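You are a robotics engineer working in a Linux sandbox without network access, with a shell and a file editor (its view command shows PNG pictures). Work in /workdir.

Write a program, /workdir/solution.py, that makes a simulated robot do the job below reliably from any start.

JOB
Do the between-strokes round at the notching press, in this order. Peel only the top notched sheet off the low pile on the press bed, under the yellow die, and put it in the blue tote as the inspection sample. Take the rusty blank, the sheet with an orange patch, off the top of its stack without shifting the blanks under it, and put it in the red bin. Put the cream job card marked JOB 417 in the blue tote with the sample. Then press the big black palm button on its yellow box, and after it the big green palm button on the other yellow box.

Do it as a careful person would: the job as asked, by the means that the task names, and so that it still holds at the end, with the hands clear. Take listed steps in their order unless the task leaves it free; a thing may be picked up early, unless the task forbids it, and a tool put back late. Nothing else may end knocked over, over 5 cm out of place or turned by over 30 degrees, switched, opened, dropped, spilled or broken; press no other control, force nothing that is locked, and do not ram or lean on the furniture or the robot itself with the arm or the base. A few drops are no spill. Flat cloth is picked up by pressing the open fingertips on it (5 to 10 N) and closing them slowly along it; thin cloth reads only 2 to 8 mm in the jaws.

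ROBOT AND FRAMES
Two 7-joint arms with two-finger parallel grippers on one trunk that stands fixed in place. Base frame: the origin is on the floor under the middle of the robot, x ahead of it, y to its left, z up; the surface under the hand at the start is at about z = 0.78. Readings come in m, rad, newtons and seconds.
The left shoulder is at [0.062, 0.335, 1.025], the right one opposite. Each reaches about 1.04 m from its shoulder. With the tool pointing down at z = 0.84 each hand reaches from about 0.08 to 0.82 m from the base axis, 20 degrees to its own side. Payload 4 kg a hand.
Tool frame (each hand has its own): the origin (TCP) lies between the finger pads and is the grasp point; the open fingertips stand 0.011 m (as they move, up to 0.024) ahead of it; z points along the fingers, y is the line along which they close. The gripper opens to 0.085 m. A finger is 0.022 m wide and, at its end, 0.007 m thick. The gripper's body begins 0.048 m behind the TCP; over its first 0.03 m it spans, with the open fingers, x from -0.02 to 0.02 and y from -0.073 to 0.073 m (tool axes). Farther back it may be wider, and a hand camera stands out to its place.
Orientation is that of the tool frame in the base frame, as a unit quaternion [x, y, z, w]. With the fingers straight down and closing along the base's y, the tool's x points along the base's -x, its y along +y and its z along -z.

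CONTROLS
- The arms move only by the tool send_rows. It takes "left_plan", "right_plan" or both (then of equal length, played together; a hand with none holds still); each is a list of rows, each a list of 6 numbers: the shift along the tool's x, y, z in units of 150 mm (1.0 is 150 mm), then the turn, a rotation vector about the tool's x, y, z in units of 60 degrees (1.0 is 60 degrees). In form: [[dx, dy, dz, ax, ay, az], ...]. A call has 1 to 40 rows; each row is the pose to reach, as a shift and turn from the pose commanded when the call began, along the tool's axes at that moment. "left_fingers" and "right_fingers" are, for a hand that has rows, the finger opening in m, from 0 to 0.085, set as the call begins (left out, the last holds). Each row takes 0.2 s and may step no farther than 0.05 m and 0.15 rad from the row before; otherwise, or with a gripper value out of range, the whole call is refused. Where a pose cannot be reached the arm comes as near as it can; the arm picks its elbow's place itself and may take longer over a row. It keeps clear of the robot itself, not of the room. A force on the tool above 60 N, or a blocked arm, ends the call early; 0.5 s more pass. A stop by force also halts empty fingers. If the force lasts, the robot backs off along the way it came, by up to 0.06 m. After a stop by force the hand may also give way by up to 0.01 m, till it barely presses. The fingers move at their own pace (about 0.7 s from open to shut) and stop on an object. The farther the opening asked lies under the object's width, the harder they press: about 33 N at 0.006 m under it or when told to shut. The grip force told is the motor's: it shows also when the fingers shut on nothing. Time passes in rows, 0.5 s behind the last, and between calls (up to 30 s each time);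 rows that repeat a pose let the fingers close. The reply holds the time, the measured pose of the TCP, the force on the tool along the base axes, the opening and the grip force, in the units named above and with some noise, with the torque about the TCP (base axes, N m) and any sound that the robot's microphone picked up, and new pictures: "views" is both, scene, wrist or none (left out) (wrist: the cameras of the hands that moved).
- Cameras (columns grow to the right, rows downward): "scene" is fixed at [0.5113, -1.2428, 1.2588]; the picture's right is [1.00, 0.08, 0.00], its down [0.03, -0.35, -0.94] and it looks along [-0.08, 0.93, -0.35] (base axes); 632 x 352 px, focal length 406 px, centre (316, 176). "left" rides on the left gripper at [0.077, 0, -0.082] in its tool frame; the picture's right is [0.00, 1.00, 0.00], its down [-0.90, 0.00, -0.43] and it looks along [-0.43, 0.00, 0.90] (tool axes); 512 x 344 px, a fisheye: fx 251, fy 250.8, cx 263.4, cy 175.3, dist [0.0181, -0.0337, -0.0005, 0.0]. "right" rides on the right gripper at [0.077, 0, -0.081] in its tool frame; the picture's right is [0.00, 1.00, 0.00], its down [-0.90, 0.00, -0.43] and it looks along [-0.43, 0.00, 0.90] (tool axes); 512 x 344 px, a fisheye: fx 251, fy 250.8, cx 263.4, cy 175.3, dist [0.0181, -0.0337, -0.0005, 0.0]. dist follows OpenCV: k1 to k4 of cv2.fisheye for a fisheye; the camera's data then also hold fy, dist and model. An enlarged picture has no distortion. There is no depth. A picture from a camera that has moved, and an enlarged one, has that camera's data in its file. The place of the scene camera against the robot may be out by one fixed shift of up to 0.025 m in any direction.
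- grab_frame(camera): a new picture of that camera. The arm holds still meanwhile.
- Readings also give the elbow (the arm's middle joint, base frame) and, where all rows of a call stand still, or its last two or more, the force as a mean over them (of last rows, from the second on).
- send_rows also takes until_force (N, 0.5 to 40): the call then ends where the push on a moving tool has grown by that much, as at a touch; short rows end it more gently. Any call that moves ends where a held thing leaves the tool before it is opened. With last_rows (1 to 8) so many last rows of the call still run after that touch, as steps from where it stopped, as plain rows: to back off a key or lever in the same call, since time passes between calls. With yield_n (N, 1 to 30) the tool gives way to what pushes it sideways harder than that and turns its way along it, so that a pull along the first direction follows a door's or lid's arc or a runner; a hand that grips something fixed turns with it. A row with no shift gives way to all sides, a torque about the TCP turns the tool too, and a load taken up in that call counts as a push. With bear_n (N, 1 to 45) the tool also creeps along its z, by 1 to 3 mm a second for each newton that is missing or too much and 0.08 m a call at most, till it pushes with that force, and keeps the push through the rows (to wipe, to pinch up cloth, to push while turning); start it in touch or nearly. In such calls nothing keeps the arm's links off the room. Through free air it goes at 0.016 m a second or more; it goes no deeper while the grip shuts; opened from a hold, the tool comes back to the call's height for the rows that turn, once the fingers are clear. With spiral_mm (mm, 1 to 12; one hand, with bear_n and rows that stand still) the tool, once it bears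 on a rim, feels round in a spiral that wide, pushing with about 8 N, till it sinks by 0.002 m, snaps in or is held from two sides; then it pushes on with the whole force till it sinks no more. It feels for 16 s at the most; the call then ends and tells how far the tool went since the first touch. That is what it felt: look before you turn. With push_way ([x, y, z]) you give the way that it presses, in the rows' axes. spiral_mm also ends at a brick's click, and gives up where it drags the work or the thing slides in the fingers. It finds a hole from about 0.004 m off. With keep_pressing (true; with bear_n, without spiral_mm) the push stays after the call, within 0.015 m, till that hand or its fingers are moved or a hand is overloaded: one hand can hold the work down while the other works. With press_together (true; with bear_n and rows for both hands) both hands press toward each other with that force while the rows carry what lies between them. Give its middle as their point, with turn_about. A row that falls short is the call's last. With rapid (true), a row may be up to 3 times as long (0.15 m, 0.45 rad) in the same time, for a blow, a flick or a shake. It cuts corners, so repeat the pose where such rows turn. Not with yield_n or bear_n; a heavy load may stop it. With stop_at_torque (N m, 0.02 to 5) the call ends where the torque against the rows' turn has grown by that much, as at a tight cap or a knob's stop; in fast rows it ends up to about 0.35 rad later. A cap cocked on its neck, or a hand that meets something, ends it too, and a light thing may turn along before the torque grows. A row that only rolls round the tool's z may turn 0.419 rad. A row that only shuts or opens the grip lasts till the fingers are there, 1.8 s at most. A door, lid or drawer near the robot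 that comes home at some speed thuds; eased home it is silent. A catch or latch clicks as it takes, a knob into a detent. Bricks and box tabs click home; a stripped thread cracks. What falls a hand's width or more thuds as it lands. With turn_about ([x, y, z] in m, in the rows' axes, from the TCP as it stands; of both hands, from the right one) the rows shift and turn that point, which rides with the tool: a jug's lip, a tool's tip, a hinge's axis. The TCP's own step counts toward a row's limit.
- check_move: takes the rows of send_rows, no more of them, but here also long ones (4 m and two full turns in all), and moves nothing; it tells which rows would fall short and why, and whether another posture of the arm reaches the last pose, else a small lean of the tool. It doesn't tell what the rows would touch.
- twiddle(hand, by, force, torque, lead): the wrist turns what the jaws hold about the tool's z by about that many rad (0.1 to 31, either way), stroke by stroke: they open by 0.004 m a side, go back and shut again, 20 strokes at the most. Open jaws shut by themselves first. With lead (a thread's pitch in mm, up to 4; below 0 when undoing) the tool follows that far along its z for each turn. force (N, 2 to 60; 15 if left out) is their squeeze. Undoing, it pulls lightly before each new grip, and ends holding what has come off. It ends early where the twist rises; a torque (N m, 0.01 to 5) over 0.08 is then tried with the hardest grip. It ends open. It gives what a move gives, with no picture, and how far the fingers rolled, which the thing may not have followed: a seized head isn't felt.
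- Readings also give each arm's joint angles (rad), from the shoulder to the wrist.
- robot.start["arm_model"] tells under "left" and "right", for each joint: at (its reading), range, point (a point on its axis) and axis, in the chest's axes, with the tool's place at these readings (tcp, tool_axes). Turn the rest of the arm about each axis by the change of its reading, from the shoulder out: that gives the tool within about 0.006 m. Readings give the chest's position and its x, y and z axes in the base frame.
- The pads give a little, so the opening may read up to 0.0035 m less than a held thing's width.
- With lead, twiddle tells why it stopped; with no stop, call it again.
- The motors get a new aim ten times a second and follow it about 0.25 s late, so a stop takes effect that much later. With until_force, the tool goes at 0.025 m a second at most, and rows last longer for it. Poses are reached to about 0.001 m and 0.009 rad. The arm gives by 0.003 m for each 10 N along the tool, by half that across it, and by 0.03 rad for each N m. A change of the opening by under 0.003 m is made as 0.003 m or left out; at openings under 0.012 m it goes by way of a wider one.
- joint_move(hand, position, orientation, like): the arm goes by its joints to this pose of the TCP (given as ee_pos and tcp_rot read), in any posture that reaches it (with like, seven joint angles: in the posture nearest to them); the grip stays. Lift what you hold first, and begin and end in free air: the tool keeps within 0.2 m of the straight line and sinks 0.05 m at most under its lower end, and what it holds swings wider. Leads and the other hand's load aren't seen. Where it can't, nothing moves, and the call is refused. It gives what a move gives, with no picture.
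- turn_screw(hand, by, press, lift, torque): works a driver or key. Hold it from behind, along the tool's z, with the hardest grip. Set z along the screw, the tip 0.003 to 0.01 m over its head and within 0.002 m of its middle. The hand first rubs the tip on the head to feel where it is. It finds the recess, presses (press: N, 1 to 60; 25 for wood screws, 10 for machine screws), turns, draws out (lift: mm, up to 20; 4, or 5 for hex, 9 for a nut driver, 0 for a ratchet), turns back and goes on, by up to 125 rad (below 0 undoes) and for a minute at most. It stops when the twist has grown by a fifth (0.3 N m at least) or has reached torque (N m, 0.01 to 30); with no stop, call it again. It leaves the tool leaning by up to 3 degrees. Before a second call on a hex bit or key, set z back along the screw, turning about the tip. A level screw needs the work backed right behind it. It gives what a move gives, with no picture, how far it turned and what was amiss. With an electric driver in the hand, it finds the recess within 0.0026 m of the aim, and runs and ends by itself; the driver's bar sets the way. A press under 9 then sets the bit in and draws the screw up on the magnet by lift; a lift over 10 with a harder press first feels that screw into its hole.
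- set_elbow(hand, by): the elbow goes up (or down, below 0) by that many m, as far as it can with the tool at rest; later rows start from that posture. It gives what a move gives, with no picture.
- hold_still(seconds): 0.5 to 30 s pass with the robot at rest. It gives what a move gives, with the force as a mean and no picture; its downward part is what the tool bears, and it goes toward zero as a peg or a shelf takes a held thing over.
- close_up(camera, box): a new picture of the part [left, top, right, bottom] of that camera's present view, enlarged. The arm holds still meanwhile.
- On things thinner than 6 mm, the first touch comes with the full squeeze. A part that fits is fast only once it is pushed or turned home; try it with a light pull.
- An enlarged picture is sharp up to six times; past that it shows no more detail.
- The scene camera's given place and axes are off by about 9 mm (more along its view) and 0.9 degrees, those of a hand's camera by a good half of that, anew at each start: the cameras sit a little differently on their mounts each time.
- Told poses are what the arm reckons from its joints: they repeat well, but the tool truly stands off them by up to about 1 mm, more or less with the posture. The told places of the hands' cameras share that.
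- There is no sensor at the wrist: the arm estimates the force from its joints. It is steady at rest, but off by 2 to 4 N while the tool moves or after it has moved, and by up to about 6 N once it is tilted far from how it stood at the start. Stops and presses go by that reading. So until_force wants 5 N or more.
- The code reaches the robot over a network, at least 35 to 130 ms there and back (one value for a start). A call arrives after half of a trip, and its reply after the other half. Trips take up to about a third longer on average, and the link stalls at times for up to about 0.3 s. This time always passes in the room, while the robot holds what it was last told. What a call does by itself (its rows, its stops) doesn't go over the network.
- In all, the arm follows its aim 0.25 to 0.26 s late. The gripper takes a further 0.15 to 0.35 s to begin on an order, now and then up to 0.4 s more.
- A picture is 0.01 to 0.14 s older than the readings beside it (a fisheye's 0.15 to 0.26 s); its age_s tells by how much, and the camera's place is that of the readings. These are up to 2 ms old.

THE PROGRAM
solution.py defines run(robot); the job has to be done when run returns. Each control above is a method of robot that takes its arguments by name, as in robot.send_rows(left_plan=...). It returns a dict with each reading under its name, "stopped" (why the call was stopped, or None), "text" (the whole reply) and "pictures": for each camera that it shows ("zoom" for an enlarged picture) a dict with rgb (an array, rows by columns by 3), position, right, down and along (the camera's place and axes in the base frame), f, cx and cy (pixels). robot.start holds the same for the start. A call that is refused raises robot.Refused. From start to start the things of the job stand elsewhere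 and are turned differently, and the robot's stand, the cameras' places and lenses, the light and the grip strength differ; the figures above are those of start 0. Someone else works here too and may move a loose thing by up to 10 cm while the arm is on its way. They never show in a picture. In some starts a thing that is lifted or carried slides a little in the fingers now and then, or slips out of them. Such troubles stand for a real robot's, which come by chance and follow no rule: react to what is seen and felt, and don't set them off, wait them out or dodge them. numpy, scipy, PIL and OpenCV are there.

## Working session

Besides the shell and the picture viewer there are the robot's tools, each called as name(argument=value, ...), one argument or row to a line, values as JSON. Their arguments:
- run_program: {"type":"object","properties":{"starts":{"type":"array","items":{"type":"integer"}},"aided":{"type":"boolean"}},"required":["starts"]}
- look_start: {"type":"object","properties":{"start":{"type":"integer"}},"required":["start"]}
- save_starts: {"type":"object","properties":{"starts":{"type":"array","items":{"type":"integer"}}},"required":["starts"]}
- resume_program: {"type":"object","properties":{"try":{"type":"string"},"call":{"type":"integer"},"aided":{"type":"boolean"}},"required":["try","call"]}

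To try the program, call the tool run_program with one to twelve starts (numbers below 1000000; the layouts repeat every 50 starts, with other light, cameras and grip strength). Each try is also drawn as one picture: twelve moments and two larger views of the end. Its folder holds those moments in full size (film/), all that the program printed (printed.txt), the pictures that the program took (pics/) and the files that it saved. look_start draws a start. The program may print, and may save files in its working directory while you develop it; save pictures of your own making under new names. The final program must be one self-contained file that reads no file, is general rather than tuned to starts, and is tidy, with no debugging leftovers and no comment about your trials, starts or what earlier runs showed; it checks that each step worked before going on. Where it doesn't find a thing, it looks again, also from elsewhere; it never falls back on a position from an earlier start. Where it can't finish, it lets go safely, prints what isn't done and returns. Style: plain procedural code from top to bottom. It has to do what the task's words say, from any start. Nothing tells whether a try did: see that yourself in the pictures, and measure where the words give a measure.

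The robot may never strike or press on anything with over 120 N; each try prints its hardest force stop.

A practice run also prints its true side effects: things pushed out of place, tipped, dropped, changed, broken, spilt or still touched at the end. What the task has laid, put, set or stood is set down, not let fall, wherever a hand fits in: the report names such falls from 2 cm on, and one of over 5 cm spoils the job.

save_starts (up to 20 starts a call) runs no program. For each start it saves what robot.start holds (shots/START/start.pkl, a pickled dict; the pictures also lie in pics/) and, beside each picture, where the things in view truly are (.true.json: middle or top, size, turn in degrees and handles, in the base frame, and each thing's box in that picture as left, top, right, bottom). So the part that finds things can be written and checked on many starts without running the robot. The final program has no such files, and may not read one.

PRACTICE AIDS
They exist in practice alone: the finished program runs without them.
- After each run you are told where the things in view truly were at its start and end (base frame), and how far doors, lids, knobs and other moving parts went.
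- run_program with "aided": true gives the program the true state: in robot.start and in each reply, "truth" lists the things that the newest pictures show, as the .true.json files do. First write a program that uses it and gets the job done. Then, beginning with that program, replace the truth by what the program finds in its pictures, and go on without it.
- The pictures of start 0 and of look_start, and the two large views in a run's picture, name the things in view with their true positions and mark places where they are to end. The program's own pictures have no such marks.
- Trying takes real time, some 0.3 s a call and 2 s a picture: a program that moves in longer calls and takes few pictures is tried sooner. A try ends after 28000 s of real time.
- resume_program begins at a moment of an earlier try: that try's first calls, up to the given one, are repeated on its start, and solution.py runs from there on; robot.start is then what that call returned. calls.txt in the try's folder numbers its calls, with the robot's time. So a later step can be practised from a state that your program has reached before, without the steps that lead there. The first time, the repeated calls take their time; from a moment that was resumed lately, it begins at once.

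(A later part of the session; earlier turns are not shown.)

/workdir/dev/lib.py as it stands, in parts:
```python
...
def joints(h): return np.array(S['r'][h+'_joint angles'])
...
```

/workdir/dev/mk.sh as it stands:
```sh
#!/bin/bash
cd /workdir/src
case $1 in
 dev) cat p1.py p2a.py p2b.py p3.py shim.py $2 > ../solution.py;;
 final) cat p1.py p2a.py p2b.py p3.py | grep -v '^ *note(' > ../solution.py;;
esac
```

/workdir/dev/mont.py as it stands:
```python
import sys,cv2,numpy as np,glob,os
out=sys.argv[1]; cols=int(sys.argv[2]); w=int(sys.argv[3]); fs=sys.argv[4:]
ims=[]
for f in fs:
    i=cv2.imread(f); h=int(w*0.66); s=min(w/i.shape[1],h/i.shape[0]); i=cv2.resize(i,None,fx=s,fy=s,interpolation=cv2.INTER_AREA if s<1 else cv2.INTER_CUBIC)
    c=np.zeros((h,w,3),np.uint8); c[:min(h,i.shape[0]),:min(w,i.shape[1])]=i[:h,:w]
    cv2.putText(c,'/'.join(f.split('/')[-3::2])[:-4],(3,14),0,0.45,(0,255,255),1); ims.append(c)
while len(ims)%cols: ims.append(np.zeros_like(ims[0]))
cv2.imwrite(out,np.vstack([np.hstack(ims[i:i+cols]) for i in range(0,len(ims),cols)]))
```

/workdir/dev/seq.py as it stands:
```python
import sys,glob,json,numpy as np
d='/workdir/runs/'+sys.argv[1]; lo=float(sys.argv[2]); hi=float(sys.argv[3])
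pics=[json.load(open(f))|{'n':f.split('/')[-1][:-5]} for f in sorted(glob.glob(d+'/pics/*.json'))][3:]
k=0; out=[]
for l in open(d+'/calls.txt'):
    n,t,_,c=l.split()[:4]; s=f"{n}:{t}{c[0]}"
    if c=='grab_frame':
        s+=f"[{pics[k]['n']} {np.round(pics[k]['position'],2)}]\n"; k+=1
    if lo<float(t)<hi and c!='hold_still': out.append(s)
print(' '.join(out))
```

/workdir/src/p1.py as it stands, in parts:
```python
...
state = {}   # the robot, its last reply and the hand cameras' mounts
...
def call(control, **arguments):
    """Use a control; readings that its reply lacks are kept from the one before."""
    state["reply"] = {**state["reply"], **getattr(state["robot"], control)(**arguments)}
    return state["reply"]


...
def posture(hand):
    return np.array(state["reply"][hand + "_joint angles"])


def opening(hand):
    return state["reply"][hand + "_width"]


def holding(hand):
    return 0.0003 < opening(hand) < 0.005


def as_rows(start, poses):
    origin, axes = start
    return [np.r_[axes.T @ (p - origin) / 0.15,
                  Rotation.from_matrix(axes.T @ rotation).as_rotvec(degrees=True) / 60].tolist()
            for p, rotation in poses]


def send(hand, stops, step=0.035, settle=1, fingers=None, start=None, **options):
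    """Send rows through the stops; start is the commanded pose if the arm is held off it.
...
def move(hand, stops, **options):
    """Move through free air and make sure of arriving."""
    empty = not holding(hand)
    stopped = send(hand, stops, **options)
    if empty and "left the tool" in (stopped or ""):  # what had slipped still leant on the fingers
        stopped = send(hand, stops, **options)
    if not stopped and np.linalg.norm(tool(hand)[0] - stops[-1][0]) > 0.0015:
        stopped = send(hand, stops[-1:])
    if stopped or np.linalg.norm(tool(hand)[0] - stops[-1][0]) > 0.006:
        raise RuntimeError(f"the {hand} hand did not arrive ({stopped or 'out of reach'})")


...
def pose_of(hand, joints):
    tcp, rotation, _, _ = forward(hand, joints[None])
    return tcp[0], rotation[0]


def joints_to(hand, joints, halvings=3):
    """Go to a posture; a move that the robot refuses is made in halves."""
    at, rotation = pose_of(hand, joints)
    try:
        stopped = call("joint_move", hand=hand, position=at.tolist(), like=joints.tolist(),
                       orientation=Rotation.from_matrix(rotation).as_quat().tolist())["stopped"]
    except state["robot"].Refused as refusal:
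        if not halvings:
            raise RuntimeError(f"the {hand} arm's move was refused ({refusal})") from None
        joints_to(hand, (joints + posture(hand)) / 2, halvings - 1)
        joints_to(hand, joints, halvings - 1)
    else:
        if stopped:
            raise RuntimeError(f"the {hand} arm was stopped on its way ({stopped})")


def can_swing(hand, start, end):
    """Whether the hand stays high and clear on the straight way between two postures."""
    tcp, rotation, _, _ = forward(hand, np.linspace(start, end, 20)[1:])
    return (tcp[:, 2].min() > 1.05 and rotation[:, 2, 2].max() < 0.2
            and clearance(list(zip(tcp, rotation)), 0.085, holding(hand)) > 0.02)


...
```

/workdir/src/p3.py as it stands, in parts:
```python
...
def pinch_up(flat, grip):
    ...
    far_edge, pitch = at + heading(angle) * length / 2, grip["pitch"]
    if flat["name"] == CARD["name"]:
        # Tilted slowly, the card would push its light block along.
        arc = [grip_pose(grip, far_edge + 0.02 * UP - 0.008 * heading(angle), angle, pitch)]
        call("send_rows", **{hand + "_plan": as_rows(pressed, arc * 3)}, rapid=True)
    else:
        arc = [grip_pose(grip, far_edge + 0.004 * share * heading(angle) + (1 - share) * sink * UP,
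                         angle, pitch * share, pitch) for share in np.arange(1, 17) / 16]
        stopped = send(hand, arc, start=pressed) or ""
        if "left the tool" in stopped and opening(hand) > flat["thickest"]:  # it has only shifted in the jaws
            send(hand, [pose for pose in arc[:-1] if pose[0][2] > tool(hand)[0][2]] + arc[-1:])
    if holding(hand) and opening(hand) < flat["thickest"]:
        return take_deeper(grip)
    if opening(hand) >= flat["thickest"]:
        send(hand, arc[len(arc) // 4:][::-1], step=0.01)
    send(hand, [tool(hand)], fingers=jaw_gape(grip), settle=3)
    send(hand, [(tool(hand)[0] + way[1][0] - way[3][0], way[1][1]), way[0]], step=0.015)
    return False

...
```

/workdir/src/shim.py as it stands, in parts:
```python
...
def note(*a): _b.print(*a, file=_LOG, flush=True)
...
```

```bash
cd /workdir; ls runs/095_start1100; sed -n 95,135p runs/095_start1100/calls.txt | cut -c1-220; python3 dev/seq.py 095_start1100 0 2000 | tail -30 | cut -c1-260; cat runs/095_start1100/printed.txt
```

```text
calls.txt
film
film.png
pics
printed.txt
solution.py
95 224.2 s send_rows
96 225.2 s send_rows
97 226.8 s send_rows
98 227.8 s hold_still
99 227.9 s grab_frame
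100 233.8 s send_rows
101 235.6 s send_rows
102 237.7 s send_rows
103 238.9 s send_rows
104 240.6 s send_rows
105 244.6 s send_rows
106 245.8 s send_rows
107 248.2 s joint_move
108 251.8 s joint_move
109 254.6 s joint_move
110 255.7 s hold_still
111 255.8 s grab_frame
112 259.3 s joint_move
113 260.4 s hold_still
114 260.5 s grab_frame
115 273.2 s joint_move
116 279.2 s joint_move
117 280.3 s hold_still
118 280.4 s grab_frame
119 282.8 s send_rows
120 283.9 s hold_still
121 284.0 s grab_frame
122 286.4 s send_rows
123 288.5 s send_rows
124 289.7 s send_rows
125 291.7 s send_rows
126 292.7 s send_rows
127 294.3 s send_rows
128 295.4 s hold_still
129 295.5 s grab_frame
130 302.3 s send_rows
131 303.9 s send_rows
132 305.6 s send_rows
133 306.8 s send_rows
134 308.4 s send_rows
135 309.7 s send_rows
 8:25.3j 9:26.3s 11:27.5g[014_left [0.42 0.32 1.21]]
 12:29.6s 14:30.8g[018_left [0.42 0.32 1.03]]
 15:34.3s 17:35.5g[021_left [0.49 0.25 1.03]]
 18:38.9s 20:40.1g[025_left [0.42 0.17 1.03]]
 21:42.2s 23:43.4g[028_left [0.42 0.17 1.21]]
 24:47.6j 25:56.4s 26:65.3j 28:66.5g[036_right [ 0.5  -0.22  1.28]]
 29:70.5j 31:71.7g[040_right [ 0.49 -0.52  1.27]]
 32:76.0j 33:77.0s 35:78.2g[045_right [ 0.44 -0.34  1.21]]
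 36:80.3s 37:81.3s 39:82.5g[050_right [ 0.44 -0.34  1.03]]
 40:86.0s 42:87.2g[054_right [ 0.5  -0.41  1.03]]
 43:90.7s 45:91.9g[057_right [ 0.44 -0.49  1.03]]
 46:94.0s 48:95.2g[061_right [ 0.44 -0.49  1.21]]
 49:99.4j 50:133.1j 52:134.3g[067_right [ 0.59 -0.16  1.23]]
 53:137.0s 55:138.2g[070_right [ 0.75 -0.16  1.01]]
 56:141.2s 57:142.2s 58:144.6s 59:145.8s 60:149.4s 61:150.6s 62:152.2s 64:153.4g[081_right [ 0.75 -0.18  1.01]]
 65:159.3s 66:161.1s 67:163.3s 68:164.6s 69:166.3s 70:171.1s 71:173.3s 72:175.2j 73:177.5j 74:180.0j 75:183.5j 77:184.7g[097_right [ 0.48 -0.64  1.25]]
 78:187.2s 79:191.7s 80:193.5s 81:196.5s 82:198.1s 84:199.3g[105_right [ 0.49 -0.64  1.25]]
 85:206.3j 86:209.5j 88:210.7g[110_left [0.59 0.29 1.23]]
 89:213.4s 91:214.6g[113_left [0.63 0.29 1.1 ]]
 92:217.2s 93:219.7s 94:220.9s 95:224.2s 96:225.2s 97:226.8s 99:227.9g[122_left [0.63 0.29 1.1 ]]
 100:233.8s 101:235.6s 102:237.7s 103:238.9s 104:240.6s 105:244.6s 106:245.8s 107:248.2j 108:251.8j 109:254.6j 111:255.8g[136_left [0.41 0.   1.25]]
 112:259.3j 114:260.5g[139_left [0.42 0.   1.25]]
 115:273.2j 116:279.2j 118:280.4g[144_right [ 0.33 -0.3   1.21]]
 119:282.8s 121:284.0g[147_right [ 0.35 -0.33  1.02]]
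 122:286.4s 123:288.5s 124:289.7s 125:291.7s 126:292.7s 127:294.3s 129:295.5g[156_right [ 0.35 -0.33  1.02]]
 130:302.3s 131:303.9s 132:305.6s 133:306.8s 134:308.4s 135:309.7s 136:312.1s 137:316.4s 138:317.8s 139:319.0s 140:320.6s 141:323.2s 142:327.4j 144:328.6g[173_right [ 0.49 -0.72  1.25]]
 145:331.7s 146:336.0s 147:337.8s 148:340.8s 149:342.6s 151:343.8g[181_right [ 0.49 -0.72  1.25]]
 152:346.3j 153:349.8j 154:351.6s 156:352.8g[186_left [0.64 0.03 1.08]]
 157:355.4s 158:356.4s 159:357.4s 160:358.4s 161:359.4s 162:360.4s 163:361.8s 164:364.6s 165:368.3j 166:372.2j 167:373.9s 169:375.1g[200_right [ 0.64 -0.35  1.08]]
 170:377.9s 171:378.9s 172:379.9s 173:380.9s 174:381.9s 175:382.9s 176:384.3s 177:387.1s 178:388.1s
The round is done.
```

```bash
cd /workdir; python3 dev/mont.py /tmp/m1.png 2 512 runs/095_start1100/pics/136_left.png runs/095_start1100/pics/139_left.png
```

```text
(no output)
```

View /tmp/m1.png

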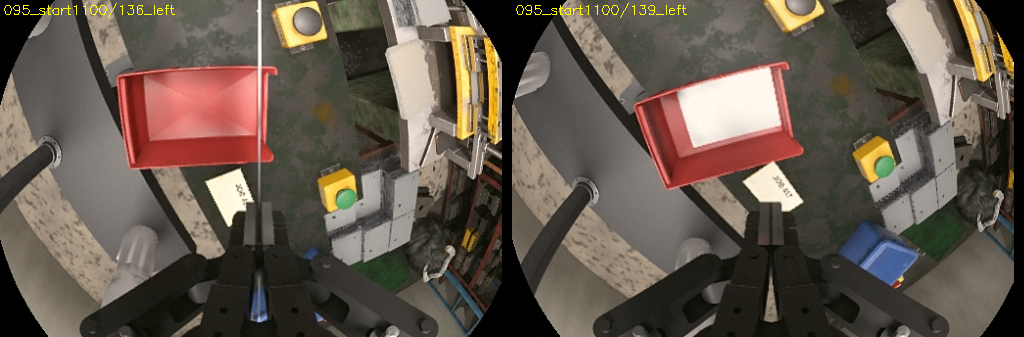

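```bash
cd /workdir; python3 - <<'E'
p='src/p1.py'; s=open(p).read()
old=s[s.index("def joints_to("):s.index("def can_swing(")]
new='''def joints_to(hand, joints, retries=3):
    """Go to a posture; a move that the robot refuses is made in halves."""
    (at, rotation), empty = pose_of(hand, joints), not holding(hand)
    try:
        stopped = call("joint_move", hand=hand, position=at.tolist(), like=joints.tolist(),
                       orientation=Rotation.from_matrix(rotation).as_quat().tolist())["stopped"]
    except state["robot"].Refused as refusal:
        if not retries:
            raise RuntimeError(f"the {hand} arm's move was refused ({refusal})") from None
        joints_to(hand, (joints + posture(hand)) / 2, retries - 1)
        joints_to(hand, joints, retries - 1)
    else:
        if empty and retries and lost_load(stopped):  # a late report of an earlier slip
            joints_to(hand, joints, retries - 1)
        elif stopped:
            raise RuntimeError(f"the {hand} arm was stopped on its way ({stopped})")


'''
s=s.replace(old,new)
s=s.replace('''    if empty and "left the tool" in (stopped or ""):  # what had slipped still leant on the fingers
''','''    if empty and lost_load(stopped):  # a late report of an earlier slip
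''')
s=s.replace('''def as_rows(start, poses):''','''def lost_load(stopped):
    return "left the tool" in (stopped or "")


def as_rows(start, poses):''')
open(p,'w').write(s)
p='src/p3.py'; s=open(p).read()
old='''        stopped = send(hand, arc, start=pressed) or ""
        if "left the tool" in stopped and opening(hand) > flat["thickest"]:  # it has only shifted in the jaws
'''
new='''        stopped = send(hand, arc, start=pressed)
        if lost_load(stopped) and opening(hand) > flat["thickest"]:  # it has only shifted in the jaws
'''
assert old in s
open(p,'w').write(s.replace(old,new))
E
grep -n "left the tool\|lost_load" src/p*.py; cp -r src backup/src_096; dev/mk.sh final; awk 'length>120' solution.py; grep -c "_sys\|note(\|truth\|open(" solution.py; python3 -m py_compile solution.py && cp solution.py backup/final_096.py; diff backup/final_094.py solution.py
```

```text
src/p1.py:280:def lost_load(stopped):
src/p1.py:281:    return "left the tool" in (stopped or "")
src/p1.py:313:    if empty and lost_load(stopped):  # a late report of an earlier slip
src/p1.py:356:        if empty and retries and lost_load(stopped):  # a late report of an earlier slip
src/p3.py:197:        if lost_load(stopped) and opening(hand) > flat["thickest"]:  # it has only shifted in the jaws
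0
279a280,283
> def lost_load(stopped):
>     return "left the tool" in (stopped or "")
> 
> 
309c313
<     if empty and "left the tool" in (stopped or ""):  # what had slipped still leant on the fingers
---
>     if empty and lost_load(stopped):  # a late report of an earlier slip
340c344
< def joints_to(hand, joints, halvings=3):
---
> def joints_to(hand, joints, retries=3):
342c346
<     at, rotation = pose_of(hand, joints)
---
>     (at, rotation), empty = pose_of(hand, joints), not holding(hand)
347c351
<         if not halvings:
---
>         if not retries:
349,350c353,354
<         joints_to(hand, (joints + posture(hand)) / 2, halvings - 1)
<         joints_to(hand, joints, halvings - 1)
---
>         joints_to(hand, (joints + posture(hand)) / 2, retries - 1)
>         joints_to(hand, joints, retries - 1)
352c356,358
<         if stopped:
---
>         if empty and retries and lost_load(stopped):  # a late report of an earlier slip
>             joints_to(hand, joints, retries - 1)
>         elif stopped:
1085,1086c1091,1092
<         stopped = send(hand, arc, start=pressed) or ""
<         if "left the tool" in stopped and opening(hand) > flat["thickest"]:  # it has only shifted in the jaws
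---
>         stopped = send(hand, arc, start=pressed)
>         if lost_load(stopped) and opening(hand) > flat["thickest"]:  # it has only shifted in the jaws
```

run_program(
  starts=[1095],
)

```text
start 1095: the program ran to its end; ended at 374 s after 178 calls; force stops 0; side effects: none; picture: runs/096_start1095/film.png
truly, at the start (base frame, m): notched sheet middle [0.819, -0.203, 0.787], turned -77.0 degrees; dispatch tote middle [0.343, -0.675, 0.84], turned -118.0 degrees; rusty blank middle [0.702, 0.234, 0.88], turned -90.0 degrees; reject bin middle [0.326, 0.027, 0.843], turned -1.0 degrees; job card middle [0.3, -0.324, 0.811], turned -90.0 degrees; black palm button middle [0.535, -0.02, 0.849], slid to -0.0 (shut 0.0, open 0.006); green palm button middle [0.535, -0.4, 0.849], slid to -0.0 (shut 0.0, open 0.006); sanding block middle [0.3, -0.324, 0.795], turned -90.0 degrees; counter reset button middle [0.515, 0.155, 0.852], slid to -0.0 (shut 0.0, open 0.005); mode selector middle [0.53, 0.25, 0.854], turned to 0.0 degrees (shut 0.0, open 60.0)
truly, at the end (base frame, m): notched sheet middle [0.362, -0.682, 0.784], turned -118.0 degrees; dispatch tote middle [0.343, -0.675, 0.84], turned -118.0 degrees; rusty blank middle [0.325, 0.029, 0.784], turned -91.0 degrees; reject bin middle [0.326, 0.027, 0.843], turned -1.0 degrees; job card middle [0.31, -0.733, 0.786], turned -118.0 degrees; black palm button middle [0.535, -0.02, 0.849], slid to -0.0 (shut 0.0, open 0.006); green palm button middle [0.535, -0.4, 0.849], slid to -0.0 (shut 0.0, open 0.006); marker pen middle [0.35, 0.65, 0.789], turned -82.0 degrees; sanding block middle [0.3, -0.319, 0.795], turned -90.0 degrees; shank nut middle [0.939, -0.249, 1.039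], turned to 0.0 degrees (shut 0.0, open 360.0)
truly, parts that move: black palm button slides from 0 (shut) to 6 (open) mm: -0 at the start, -0 to 6 on the way, -0 at the end; green palm button slides from 0 (shut) to 6 (open) mm: -0 at the start, -0 to 6 on the way, -0 at the end; counter reset button slides from 0 (shut) to 5 (open) mm: -0 at the start, -0 to -0 on the way, -0 at the end; mode selector turns from 0 (shut) to 60 (open) degrees: 0 at the start, 0 to 0 on the way, 0 at the end; stop button slides from 0 (shut) to 5 (open) mm: -0 at the start, -0 to -0 on the way, -0 at the end; start button slides from 0 (shut) to 5 (open) mm: -0 at the start, -0 to -0 on the way, -0 at the end; emergency stop knob slides from 0 (shut) to 8 (open) mm: 0 at the start, 0 to 0 on the way, 0 at the end; mains isolator turns from 0 (shut) to 90 (open) degrees: 90 at the start, 90 to 90 on the way, 90 at the end
The round is done.
```

run_program(
  starts=[1103,1104,1105,1106,1107,1108,1109,1110,1111,1112],
)

```text
start 1103: the program ran to its end; ended at 386 s after 177 calls; force stops 0; side effects: none; picture: runs/097_start1103/film.png
truly, at the start (base frame, m): notched sheet middle [0.819, -0.203, 0.787], turned -77.0 degrees; dispatch tote middle [0.391, -0.385, 0.84], turned -90.0 degrees; rusty blank middle [0.702, 0.234, 0.88], turned -90.0 degrees; reject bin middle [0.374, 0.365, 0.842], turned 176.0 degrees; job card middle [0.3, -0.029, 0.811], turned -90.0 degrees; black palm button middle [0.535, -0.02, 0.849], slid to -0.0 (shut 0.0, open 0.006); green palm button middle [0.535, -0.4, 0.849], slid to -0.0 (shut 0.0, open 0.006); counter reset button middle [0.515, 0.155, 0.852], slid to -0.0 (shut 0.0, open 0.005); mode selector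 middle [0.53, 0.25, 0.854], turned to 0.0 degrees (shut 0.0, open 60.0); sanding block middle [0.3, -0.029, 0.795], turned -90.0 degrees; stop button middle [0.52, 0.315, 0.852], slid to -0.0 (shut 0.0, open 0.005)
truly, at the end (base frame, m): notched sheet middle [0.408, -0.385, 0.784], turned -90.0 degrees; dispatch tote middle [0.391, -0.385, 0.84], turned -90.0 degrees; rusty blank middle [0.368, 0.366, 0.784], turned -94.0 degrees; reject bin middle [0.374, 0.365, 0.843], turned 176.0 degrees; job card middle [0.347, -0.385, 0.786], turned -91.0 degrees; black palm button middle [0.535, -0.02, 0.849], slid to -0.0 (shut 0.0, open 0.006); green palm button middle [0.535, -0.4, 0.849], slid to -0.0 (shut 0.0, open 0.006); big spanner middle [0.255, 0.674, 0.785], turned -88.0 degrees; marker pen middle [0.35, 0.65, 0.789], turned -82.0 degrees; shank nut middle [0.939, -0.249, 1.039], turned to 0.0 degrees (shut 0.0, open 360.0)
truly, parts that move: black palm button slides from 0 (shut) to 6 (open) mm: -0 at the start, -0 to 6 on the way, -0 at the end; green palm button slides from 0 (shut) to 6 (open) mm: -0 at the start, -0 to 6 on the way, -0 at the end; counter reset button slides from 0 (shut) to 5 (open) mm: -0 at the start, -0 to -0 on the way, -0 at the end; mode selector turns from 0 (shut) to 60 (open) degrees: 0 at the start, 0 to 0 on the way, 0 at the end; stop button slides from 0 (shut) to 5 (open) mm: -0 at the start, -0 to -0 on the way, -0 at the end; start button slides from 0 (shut) to 5 (open) mm: -0 at the start, -0 to -0 on the way, -0 at the end; emergency stop knob slides from 0 (shut) to 8 (open) mm: 0 at the start, 0 to 0 on the way, 0 at the end; mains isolator turns from 0 (shut) to 90 (open) degrees: 90 at the start, 90 to 90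 on the way, 90 at the end
The round is done.

start 1104: the program ran to its end; ended at 630 s after 267 calls; force stops 0; side effects: none; picture: runs/097_start1104/film.png
truly, at the start (base frame, m): notched sheet middle [0.819, -0.203, 0.787], turned -77.0 degrees; dispatch tote middle [0.382, -0.675, 0.84], turned -178.0 degrees; rusty blank middle [0.702, 0.234, 0.88], turned -90.0 degrees; reject bin middle [0.318, 0.041, 0.843], turned -155.0 degrees; job card middle [0.3, -0.219, 0.811], turned -90.0 degrees; black palm button middle [0.535, -0.02, 0.849], slid to -0.0 (shut 0.0, open 0.006); green palm button middle [0.535, -0.4, 0.849], slid to -0.0 (shut 0.0, open 0.006); sanding block middle [0.3, -0.219, 0.795], turned -90.0 degrees; counter reset button middle [0.515, 0.155, 0.852], slid to -0.0 (shut 0.0, open 0.005)
truly, at the end (base frame, m): notched sheet middle [0.385, -0.694, 0.784], turned -178.0 degrees; dispatch tote middle [0.382, -0.675, 0.84], turned -179.0 degrees; rusty blank middle [0.317, 0.042, 0.784], turned -66.0 degrees; reject bin middle [0.318, 0.041, 0.843], turned -155.0 degrees; job card middle [0.405, -0.657, 0.786], turned -89.0 degrees; black palm button middle [0.535, -0.02, 0.849], slid to -0.0 (shut 0.0, open 0.006); green palm button middle [0.535, -0.4, 0.849], slid to -0.0 (shut 0.0, open 0.006); big spanner middle [0.255, 0.674, 0.785], turned -88.0 degrees; marker pen middle [0.35, 0.65, 0.789], turned -82.0 degrees; shank nut middle [0.939, -0.249, 1.039], turned to 0.0 degrees (shut 0.0, open 360.0); sanding block middle [0.299, -0.222, 0.795], turned -90.0 degrees
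truly, parts that move: black palm button slides from 0 (shut) to 6 (open) mm: -0 at the start, -0 to 6 on the way, -0 at the end; green palm button slides from 0 (shut) to 6 (open) mm: -0 at the start, -0 to 6 on the way, -0 at the end; counter reset button slides from 0 (shut) to 5 (open) mm: -0 at the start, -0 to -0 on the way, -0 at the end; mode selector turns from 0 (shut) to 60 (open) degrees: 0 at the start, 0 to 0 on the way, 0 at the end; stop button slides from 0 (shut) to 5 (open) mm: -0 at the start, -0 to -0 on the way, -0 at the end; start button slides from 0 (shut) to 5 (open) mm: -0 at the start, -0 to -0 on the way, -0 at the end; emergency stop knob slides from 0 (shut) to 8 (open) mm: 0 at the start, 0 to 0 on the way, 0 at the end; mains isolator turns from 0 (shut) to 90 (open) degrees: 90 at the start, 90 to 90 on the way, 90 at the end
The round is done.

start 1105: the program ran to its end; ended at 381 s after 177 calls; force stops 0; side effects: none; picture: runs/097_start1105/film.png
truly, at the start (base frame, m): notched sheet middle [0.819, -0.203, 0.787], turned -77.0 degrees; dispatch tote middle [0.364, -0.522, 0.84], turned -51.0 degrees; rusty blank middle [0.702, 0.234, 0.88], turned -90.0 degrees; reject bin middle [0.401, 0.1, 0.843], turned 0.0 degrees; job card middle [0.362, -0.14, 0.811], turned -90.0 degrees; black palm button middle [0.535, -0.02, 0.849], slid to -0.0 (shut 0.0, open 0.006); green palm button middle [0.535, -0.4, 0.849], slid to -0.0 (shut 0.0, open 0.006); counter reset button middle [0.515, 0.155, 0.852], slid to -0.0 (shut 0.0, open 0.005); sanding block middle [0.362, -0.14, 0.795], turned -90.0 degrees; mode selector middle [0.53, 0.25, 0.854], turned to 0.0 degrees (shut 0.0, open 60.0);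 stop button middle [0.52, 0.315, 0.852], slid to -0.0 (shut 0.0, open 0.005)
truly, at the end (base frame, m): notched sheet middle [0.379, -0.513, 0.784], turned -50.0 degrees; dispatch tote middle [0.364, -0.522, 0.84], turned -51.0 degrees; rusty blank middle [0.403, 0.101, 0.784], turned -89.0 degrees; reject bin middle [0.401, 0.1, 0.843], turned 0.0 degrees; job card middle [0.376, -0.509, 0.786], turned -141.0 degrees; black palm button middle [0.535, -0.02, 0.849], slid to -0.0 (shut 0.0, open 0.006); green palm button middle [0.535, -0.4, 0.849], slid to -0.0 (shut 0.0, open 0.006); big spanner middle [0.255, 0.674, 0.785], turned -88.0 degrees; shank nut middle [0.939, -0.249, 1.039], turned to 0.0 degrees (shut 0.0, open 360.0)
truly, parts that move: black palm button slides from 0 (shut) to 6 (open) mm: -0 at the start, -0 to 6 on the way, -0 at the end; green palm button slides from 0 (shut) to 6 (open) mm: -0 at the start, -0 to 6 on the way, -0 at the end; counter reset button slides from 0 (shut) to 5 (open) mm: -0 at the start, -0 to -0 on the way, -0 at the end; mode selector turns from 0 (shut) to 60 (open) degrees: 0 at the start, 0 to 0 on the way, 0 at the end; stop button slides from 0 (shut) to 5 (open) mm: -0 at the start, -0 to -0 on the way, -0 at the end; start button slides from 0 (shut) to 5 (open) mm: -0 at the start, -0 to -0 on the way, -0 at the end; emergency stop knob slides from 0 (shut) to 8 (open) mm: 0 at the start, 0 to 0 on the way, 0 at the end; shank nut turns from 0 (shut) to 360 (open) degrees: 0 at the start, 0 to 0 on the way, 0 at the end
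The round is done.

start 1106: the program ran to its end; ended at 420 s after 190 calls; force stops 0; side effects: none; picture: runs/097_start1106/film.png
truly, at the start (base frame, m): notched sheet middle [0.869, -0.003, 0.787], turned -77.0 degrees; dispatch tote middle [0.382, -0.451, 0.84], turned 90.0 degrees; rusty blank middle [0.752, 0.434, 0.88], turned -90.0 degrees; reject bin middle [0.436, 0.318, 0.843], turned -179.0 degrees; job card middle [0.35, -0.068, 0.811], turned -90.0 degrees; black palm button middle [0.585, 0.18, 0.849], slid to -0.0 (shut 0.0, open 0.006); green palm button middle [0.585, -0.2, 0.849], slid to -0.0 (shut 0.0, open 0.006); counter reset button middle [0.565, 0.355, 0.852], slid to -0.0 (shut 0.0, open 0.005); sanding block middle [0.35, -0.068, 0.795], turned -90.0 degrees; mode selector middle [0.58, 0.45, 0.854], turned to 0.0 degrees (shut 0.0, open 60.0)
truly, at the end (base frame, m): notched sheet middle [0.401, -0.45, 0.784], turned -90.0 degrees; dispatch tote middle [0.382, -0.451, 0.84], turned 90.0 degrees; rusty blank middle [0.438, 0.317, 0.784], turned -89.0 degrees; reject bin middle [0.437, 0.318, 0.843], turned -179.0 degrees; job card middle [0.384, -0.389, 0.786], turned -90.0 degrees; black palm button middle [0.585, 0.18, 0.849], slid to -0.0 (shut 0.0, open 0.006); green palm button middle [0.585, -0.2, 0.849], slid to -0.0 (shut 0.0, open 0.006); sanding block middle [0.35, -0.073, 0.795], turned -90.0 degrees; big spanner middle [0.305, 0.874, 0.785], turned -88.0 degrees
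truly, parts that move: black palm button slides from 0 (shut) to 6 (open) mm: -0 at the start, -0 to 6 on the way, -0 at the end; green palm button slides from 0 (shut) to 6 (open) mm: -0 at the start, -0 to 6 on the way, -0 at the end; counter reset button slides from 0 (shut) to 5 (open) mm: -0 at the start, -0 to -0 on the way, -0 at the end; mode selector turns from 0 (shut) to 60 (open) degrees: 0 at the start, 0 to 0 on the way, 0 at the end; stop button slides from 0 (shut) to 5 (open) mm: -0 at the start, -0 to -0 on the way, -0 at the end; start button slides from 0 (shut) to 5 (open) mm: -0 at the start, -0 to -0 on the way, -0 at the end; emergency stop knob slides from 0 (shut) to 8 (open) mm: 0 at the start, 0 to 0 on the way, 0 at the end; mains isolator turns from 0 (shut) to 90 (open) degrees: 90 at the start, 90 to 90 on the way, 90 at the end
The round is done.

start 1107: the program ran to its end; ended at 406 s after 183 calls; force stops 0; side effects: none; picture: runs/097_start1107/film.png
truly, at the start (base frame, m): notched sheet middle [0.819, -0.103, 0.787], turned -77.0 degrees; dispatch tote middle [0.328, -0.309, 0.84], turned 105.0 degrees; rusty blank middle [0.702, 0.334, 0.88], turned -90.0 degrees; reject bin middle [0.373, 0.321, 0.842], turned 170.0 degrees; job card middle [0.3, 0.019, 0.811], turned -90.0 degrees; black palm button middle [0.535, 0.08, 0.849], slid to -0.0 (shut 0.0, open 0.006); green palm button middle [0.535, -0.3, 0.849], slid to -0.0 (shut 0.0, open 0.006); counter reset button middle [0.515, 0.255, 0.852], slid to -0.0 (shut 0.0, open 0.005); mode selector middle [0.53, 0.35, 0.854], turned to 0.0 degrees (shut 0.0, open 60.0); stop button middle [0.52, 0.415, 0.852], slid to -0.0 (shut 0.0,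 open 0.005); start button middle [0.52, 0.465, 0.852], slid to -0.0 (shut 0.0, open 0.005); sanding block middle [0.3, 0.019, 0.795], turned -90.0 degrees; steel blank middle [0.702, 0.334, 0.879], turned -91.0 degrees; steel blank middle [0.702, 0.334, 0.879], turned -91.0 degrees; steel blank middle [0.702, 0.334, 0.878], turned -91.0 degrees; steel blank middle [0.703, 0.334, 0.877], turned -91.0 degrees
truly, at the end (base frame, m): notched sheet middle [0.314, -0.313, 0.784], turned 103.0 degrees; dispatch tote middle [0.328, -0.309, 0.84], turned 105.0 degrees; rusty blank middle [0.369, 0.32, 0.784], turned -99.0 degrees; reject bin middle [0.373, 0.321, 0.843], turned 170.0 degrees; job card middle [0.285, -0.323, 0.786], turned -75.0 degrees; black palm button middle [0.535, 0.08, 0.849], slid to -0.0 (shut 0.0, open 0.006); green palm button middle [0.535, -0.3, 0.849], slid to -0.0 (shut 0.0, open 0.006); big spanner middle [0.255, 0.774, 0.785], turned -88.0 degrees; marker pen middle [0.35, 0.75, 0.789], turned -82.0 degrees; emergency stop knob middle [0.535, 0.53, 0.869], slid to 0.0 (shut 0.0, open 0.008); shank nut middle [0.939, -0.149, 1.039], turned to 0.0 degrees (shut 0.0, open 360.0)
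truly, parts that move: black palm button slides from 0 (shut) to 6 (open) mm: -0 at the start, -0 to 6 on the way, -0 at the end; green palm button slides from 0 (shut) to 6 (open) mm: -0 at the start, -0 to 6 on the way, -0 at the end; counter reset button slides from 0 (shut) to 5 (open) mm: -0 at the start, -0 to -0 on the way, -0 at the end; mode selector turns from 0 (shut) to 60 (open) degrees: 0 at the start, 0 to 0 on the way, 0 at the end; stop button slides from 0 (shut) to 5 (open) mm: -0 at the start, -0 to -0 on the way, -0 at the end; start button slides from 0 (shut) to 5 (open) mm: -0 at the start, -0 to -0 on the way, -0 at the end; emergency stop knob slides from 0 (shut) to 8 (open) mm: 0 at the start, 0 to 0 on the way, 0 at the end; mains isolator turns from 0 (shut) to 90 (open) degrees: 90 at the start, 90 to 90 on the way, 90 at the end
The round is done.

start 1108: the program ran to its end; ended at 408 s after 184 calls; force stops 0; side effects: none; picture: runs/097_start1108/film.png
truly, at the start (base frame, m): notched sheet middle [0.819, -0.153, 0.787], turned -77.0 degrees; dispatch tote middle [0.356, -0.516, 0.84], turned 82.0 degrees; rusty blank middle [0.702, 0.284, 0.88], turned -90.0 degrees; reject bin middle [0.314, -0.056, 0.842], turned -176.0 degrees; job card middle [0.3, -0.262, 0.811], turned -90.0 degrees; black palm button middle [0.535, 0.03, 0.849], slid to -0.0 (shut 0.0, open 0.006); green palm button middle [0.535, -0.35, 0.849], slid to -0.0 (shut 0.0, open 0.006); counter reset button middle [0.515, 0.205, 0.852], slid to -0.0 (shut 0.0, open 0.005); mode selector middle [0.53, 0.3, 0.854], turned to 0.0 degrees (shut 0.0, open 60.0); steel blank middle [0.702, 0.284, 0.879], turned -91.0 degrees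; steel blank middle [0.702, 0.284, 0.879], turned -91.0 degrees; steel blank middle [0.702, 0.285, 0.876], turned -91.0 degrees; steel blank middle [0.701, 0.285, 0.875], turned -92.0 degrees; sanding block middle [0.3, -0.262, 0.795], turned -90.0 degrees; strapped blank bundle middle [0.703, 0.286, 0.859], turned -92.0 degrees; strapped blank bundle middle [0.703, 0.286, 0.828], turned -92.0 degrees
truly, at the end (base frame, m): notched sheet middle [0.37, -0.518, 0.784], turned -97.0 degrees; dispatch tote middle [0.356, -0.516, 0.84], turned 82.0 degrees; rusty blank middle [0.314, -0.056, 0.784], turned -87.0 degrees; reject bin middle [0.314, -0.056, 0.843], turned -176.0 degrees; job card middle [0.361, -0.467, 0.786], turned 171.0 degrees; black palm button middle [0.535, 0.03, 0.849], slid to -0.0 (shut 0.0, open 0.006); green palm button middle [0.535, -0.35, 0.849], slid to -0.0 (shut 0.0, open 0.006); big spanner middle [0.255, 0.724, 0.785], turned -88.0 degrees; marker pen middle [0.35, 0.7, 0.789], turned -82.0 degrees; sanding block middle [0.306, -0.263, 0.795], turned -90.0 degrees; shank nut middle [0.939, -0.199, 1.039], turned to 0.0 degrees (shut 0.0, open 360.0)
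truly, parts that move: black palm button slides from 0 (shut) to 6 (open) mm: -0 at the start, -0 to 6 on the way, -0 at the end; green palm button slides from 0 (shut) to 6 (open) mm: -0 at the start, -0 to 6 on the way, -0 at the end; counter reset button slides from 0 (shut) to 5 (open) mm: -0 at the start, -0 to -0 on the way, -0 at the end; mode selector turns from 0 (shut) to 60 (open) degrees: 0 at the start, 0 to 0 on the way, 0 at the end; stop button slides from 0 (shut) to 5 (open) mm: -0 at the start, -0 to -0 on the way, -0 at the end; start button slides from 0 (shut) to 5 (open) mm: -0 at the start, -0 to -0 on the way, -0 at the end; emergency stop knob slides from 0 (shut) to 8 (open) mm: 0 at the start, 0 to 0 on the way, 0 at the end; mains isolator turns from 0 (shut) to 90 (open) degrees: 90 at the start, 90 to 90 on the way, 90 at the end
The round is done.

start 1109: the program ran to its end; ended at 425 s after 175 calls; force stops 0; side effects: none; picture: runs/097_start1109/film.png
truly, at the start (base frame, m): notched sheet middle [0.819, -0.203, 0.787], turned -77.0 degrees; dispatch tote middle [0.33, -0.559, 0.84], turned 73.0 degrees; rusty blank middle [0.702, 0.234, 0.88], turned -90.0 degrees; reject bin middle [0.303, 0.095, 0.843], turned -150.0 degrees; job card middle [0.3, -0.213, 0.811], turned -90.0 degrees; black palm button middle [0.535, -0.02, 0.849], slid to -0.0 (shut 0.0, open 0.006); green palm button middle [0.535, -0.4, 0.849], slid to -0.0 (shut 0.0, open 0.006); counter reset button middle [0.515, 0.155, 0.852], slid to -0.0 (shut 0.0, open 0.005); mode selector middle [0.53, 0.25, 0.854], turned to 0.0 degrees (shut 0.0, open 60.0); stop button middle [0.52, 0.315, 0.852], slid to -0.0 (shut 0.0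, open 0.005); steel blank middle [0.702, 0.234, 0.879], turned -91.0 degrees; steel blank middle [0.702, 0.234, 0.879], turned -91.0 degrees; steel blank middle [0.701, 0.235, 0.875], turned -92.0 degrees; steel blank middle [0.702, 0.235, 0.876], turned -91.0 degrees; strapped blank bundle middle [0.703, 0.236, 0.859], turned -92.0 degrees; start button middle [0.52, 0.365, 0.852], slid to -0.0 (shut 0.0, open 0.005)
truly, at the end (base frame, m): notched sheet middle [0.351, -0.563, 0.784], turned -106.0 degrees; dispatch tote middle [0.33, -0.559, 0.84], turned 73.0 degrees; rusty blank middle [0.437, 0.126, 0.817], turned -72.0 degrees; reject bin middle [0.301, 0.094, 0.843], turned -151.0 degrees; job card middle [0.3, -0.213, 0.811], turned -90.0 degrees; black palm button middle [0.535, -0.02, 0.849], slid to -0.0 (shut 0.0, open 0.006); green palm button middle [0.535, -0.4, 0.849], slid to -0.0 (shut 0.0, open 0.006); big spanner middle [0.255, 0.674, 0.785], turned -88.0 degrees; marker pen middle [0.35, 0.65, 0.789], turned -82.0 degrees; mains isolator middle [0.43, -0.88, 0.863], turned to 90.0 degrees (shut 0.0, open 90.0)
truly, parts that move: black palm button slides from 0 (shut) to 6 (open) mm: -0 at the start, -0 to -0 on the way, -0 at the end; green palm button slides from 0 (shut) to 6 (open) mm: -0 at the start, -0 to -0 on the way, -0 at the end; counter reset button slides from 0 (shut) to 5 (open) mm: -0 at the start, -0 to -0 on the way, -0 at the end; mode selector turns from 0 (shut) to 60 (open) degrees: 0 at the start, 0 to 0 on the way, 0 at the end; stop button slides from 0 (shut) to 5 (open) mm: -0 at the start, -0 to -0 on the way, -0 at the end; start button slides from 0 (shut) to 5 (open) mm: -0 at the start, -0 to -0 on the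 way, -0 at the end; emergency stop knob slides from 0 (shut) to 8 (open) mm: 0 at the start, 0 to 0 on the way, 0 at the end; shank nut turns from 0 (shut) to 360 (open) degrees: 0 at the start, 0 to 0 on the way, 0 at the end
Stopped: the fallen rusty blank cannot be slid to the bench's edge. Not done: the rusty blank into the red bin; the job card into the blue tote; pressing the black palm button; pressing the green palm button.

start 1110: the program ran to its end; ended at 420 s after 197 calls; force stops 0; side effects: none; picture: runs/097_start1110/film.png
truly, at the start (base frame, m): notched sheet middle [0.819, -0.153, 0.787], turned -77.0 degrees; dispatch tote middle [0.398, -0.598, 0.84], turned 88.0 degrees; rusty blank middle [0.702, 0.284, 0.88], turned -90.0 degrees; reject bin middle [0.315, 0.138, 0.843], turned -84.0 degrees; job card middle [0.3, -0.234, 0.811], turned -90.0 degrees; black palm button middle [0.535, 0.03, 0.849], slid to -0.0 (shut 0.0, open 0.006); green palm button middle [0.535, -0.35, 0.849], slid to -0.0 (shut 0.0, open 0.006); counter reset button middle [0.515, 0.205, 0.852], slid to -0.0 (shut 0.0, open 0.005); mode selector middle [0.53, 0.3, 0.854], turned to 0.0 degrees (shut 0.0, open 60.0); sanding block middle [0.3, -0.234, 0.795], turned -90.0 degrees; stop button middle [0.52, 0.365, 0.852], slid to -0.0 (shut 0.0, open 0.005); steel blank middle [0.702, 0.284, 0.879], turned -91.0 degrees; steel blank middle [0.702, 0.284, 0.879], turned -91.0 degrees; steel blank middle [0.702, 0.284, 0.878], turned -91.0 degrees; steel blank middle [0.703, 0.284, 0.877], turned -91.0 degrees; steel blank middle [0.701, 0.285, 0.875], turned -92.0 degrees
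truly, at the end (base frame, m): notched sheet middle [0.416, -0.598, 0.784], turned -91.0 degrees; dispatch tote middle [0.398, -0.598, 0.84], turned 88.0 degrees; rusty blank middle [0.317, 0.139, 0.784], turned -174.0 degrees; reject bin middle [0.315, 0.138, 0.843], turned -84.0 degrees; job card middle [0.397, -0.661, 0.786], turned -92.0 degrees; black palm button middle [0.535, 0.03, 0.849], slid to -0.0 (shut 0.0, open 0.006); green palm button middle [0.535, -0.35, 0.849], slid to -0.0 (shut 0.0, open 0.006); big spanner middle [0.255, 0.724, 0.785], turned -88.0 degrees; marker pen middle [0.35, 0.7, 0.789], turned -82.0 degrees; sanding block middle [0.302, -0.228, 0.795], turned -90.0 degrees; shank nut middle [0.939, -0.199, 1.039], turned to 0.0 degrees (shut 0.0, open 360.0)
truly, parts that move: black palm button slides from 0 (shut) to 6 (open) mm: -0 at the start, -0 to 6 on the way, -0 at the end; green palm button slides from 0 (shut) to 6 (open) mm: -0 at the start, -0 to 6 on the way, -0 at the end; counter reset button slides from 0 (shut) to 5 (open) mm: -0 at the start, -0 to -0 on the way, -0 at the end; mode selector turns from 0 (shut) to 60 (open) degrees: 0 at the start, 0 to 0 on the way, 0 at the end; stop button slides from 0 (shut) to 5 (open) mm: -0 at the start, -0 to -0 on the way, -0 at the end; start button slides from 0 (shut) to 5 (open) mm: -0 at the start, -0 to -0 on the way, -0 at the end; emergency stop knob slides from 0 (shut) to 8 (open) mm: 0 at the start, 0 to 0 on the way, 0 at the end; mains isolator turns from 0 (shut) to 90 (open) degrees: 90 at the start, 90 to 90 on the way, 90 at the end
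The round is done.

start 1111: the program ran to its end; ended at 386 s after 179 calls; force stops 0; side effects: none; picture: runs/097_start1111/film.png
truly, at the start (base frame, m): notched sheet middle [0.819, -0.203, 0.787], turned -77.0 degrees; dispatch tote middle [0.362, -0.599, 0.84], turned -3.0 degrees; rusty blank middle [0.702, 0.234, 0.88], turned -90.0 degrees; reject bin middle [0.288, -0.057, 0.842], turned 15.0 degrees; job card middle [0.3, -0.309, 0.811], turned -90.0 degrees; black palm button middle [0.535, -0.02, 0.849], slid to -0.0 (shut 0.0, open 0.006); green palm button middle [0.535, -0.4, 0.849], slid to -0.0 (shut 0.0, open 0.006); counter reset button middle [0.515, 0.155, 0.852], slid to -0.0 (shut 0.0, open 0.005); mode selector middle [0.53, 0.25, 0.854], turned to 0.0 degrees (shut 0.0, open 60.0); sanding block middle [0.3, -0.309, 0.795], turned -90.0 degrees; steel blank middle [0.702, 0.234, 0.879], turned -91.0 degrees; steel blank middle [0.702, 0.234, 0.879], turned -91.0 degrees; steel blank middle [0.702, 0.234, 0.878], turned -91.0 degrees; steel blank middle [0.703, 0.234, 0.877], turned -91.0 degrees; steel blank middle [0.701, 0.235, 0.875], turned -92.0 degrees; steel blank middle [0.702, 0.235, 0.876], turned -91.0 degrees
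truly, at the end (base frame, m): notched sheet middle [0.36, -0.62, 0.784], turned 179.0 degrees; dispatch tote middle [0.362, -0.599, 0.84], turned -3.0 degrees; rusty blank middle [0.29, -0.055, 0.784], turned -76.0 degrees; reject bin middle [0.288, -0.057, 0.843], turned 15.0 degrees; job card middle [0.36, -0.639, 0.786], turned -1.0 degrees; black palm button middle [0.535, -0.02, 0.849], slid to -0.0 (shut 0.0, open 0.006); green palm button middle [0.535, -0.4, 0.849], slid to -0.0 (shut 0.0, open 0.006); big spanner middle [0.255, 0.674, 0.785], turned -88.0 degrees; sanding block middle [0.306, -0.308, 0.795], turned -90.0 degrees; shank nut middle [0.939, -0.249, 1.039], turned to 0.0 degrees (shut 0.0, open 360.0)
truly, parts that move: black palm button slides from 0 (shut) to 6 (open) mm: -0 at the start, -0 to 6 on the way, -0 at the end; green palm button slides from 0 (shut) to 6 (open) mm: -0 at the start, -0 to 6 on the way, -0 at the end; counter reset button slides from 0 (shut) to 5 (open) mm: -0 at the start, -0 to -0 on the way, -0 at the end; mode selector turns from 0 (shut) to 60 (open) degrees: 0 at the start, 0 to 0 on the way, 0 at the end; stop button slides from 0 (shut) to 5 (open) mm: -0 at the start, -0 to -0 on the way, -0 at the end; start button slides from 0 (shut) to 5 (open) mm: -0 at the start, -0 to -0 on the way, -0 at the end; emergency stop knob slides from 0 (shut) to 8 (open) mm: 0 at the start, 0 to 0 on the way, 0 at the end; mains isolator turns from 0 (shut) to 90 (open) degrees: 90 at the start, 90 to 90 on the way, 90 at the end
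The round is done.

start 1112: the program ran to its end; ended at 396 s after 182 calls; force stops 0; side effects: none; picture: runs/097_start1112/film.png
truly, at the start (base frame, m): notched sheet middle [0.819, -0.153, 0.787], turned -77.0 degrees; dispatch tote middle [0.389, -0.549, 0.84], turned -83.0 degrees; rusty blank middle [0.702, 0.284, 0.88], turned -90.0 degrees; reject bin middle [0.352, 0.023, 0.842], turned 141.0 degrees; job card middle [0.3, -0.195, 0.811], turned -90.0 degrees; black palm button middle [0.535, 0.03, 0.849], slid to -0.0 (shut 0.0, open 0.006); green palm button middle [0.535, -0.35, 0.849], slid to -0.0 (shut 0.0, open 0.006); counter reset button middle [0.515, 0.205, 0.852], slid to -0.0 (shut 0.0, open 0.005); mode selector middle [0.53, 0.3, 0.854], turned to 0.0 degrees (shut 0.0, open 60.0); sanding block middle [0.3, -0.195, 0.795], turned -90.0 degrees; steel blank middle [0.702, 0.284, 0.879], turned -91.0 degrees; steel blank middle [0.702, 0.284, 0.879], turned -91.0 degrees; steel blank middle [0.701, 0.285, 0.875], turned -92.0 degrees; steel blank middle [0.702, 0.285, 0.876], turned -91.0 degrees; stop button middle [0.52, 0.365, 0.852], slid to -0.0 (shut 0.0, open 0.005)
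truly, at the end (base frame, m): notched sheet middle [0.404, -0.546, 0.784], turned -82.0 degrees; dispatch tote middle [0.389, -0.549, 0.84], turned -83.0 degrees; rusty blank middle [0.353, 0.022, 0.784], turned -130.0 degrees; reject bin middle [0.352, 0.022, 0.843], turned 141.0 degrees; job card middle [0.434, -0.542, 0.786], turned 97.0 degrees; black palm button middle [0.535, 0.03, 0.849], slid to -0.0 (shut 0.0, open 0.006); green palm button middle [0.535, -0.35, 0.849], slid to -0.0 (shut 0.0, open 0.006); big spanner middle [0.255, 0.724, 0.785], turned -88.0 degrees; marker pen middle [0.35, 0.7, 0.789], turned -82.0 degrees; sanding block middle [0.306, -0.195, 0.795], turned -89.0 degrees; shank nut middle [0.939, -0.199, 1.039], turned to 0.0 degrees (shut 0.0, open 360.0)
truly, parts that move: black palm button slides from 0 (shut) to 6 (open) mm: -0 at the start, -0 to 6 on the way, -0 at the end; green palm button slides from 0 (shut) to 6 (open) mm: -0 at the start, -0 to 6 on the way, -0 at the end; counter reset button slides from 0 (shut) to 5 (open) mm: -0 at the start, -0 to -0 on the way, -0 at the end; mode selector turns from 0 (shut) to 60 (open) degrees: 0 at the start, 0 to 0 on the way, 0 at the end; stop button slides from 0 (shut) to 5 (open) mm: -0 at the start, -0 to -0 on the way, -0 at the end; start button slides from 0 (shut) to 5 (open) mm: -0 at the start, -0 to -0 on the way, -0 at the end; emergency stop knob slides from 0 (shut) to 8 (open) mm: 0 at the start, 0 to 0 on the way, 0 at the end; mains isolator turns from 0 (shut) to 90 (open) degrees: 90 at the start, 90 to 90 on the way, 90 at the end
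The round is done.
```

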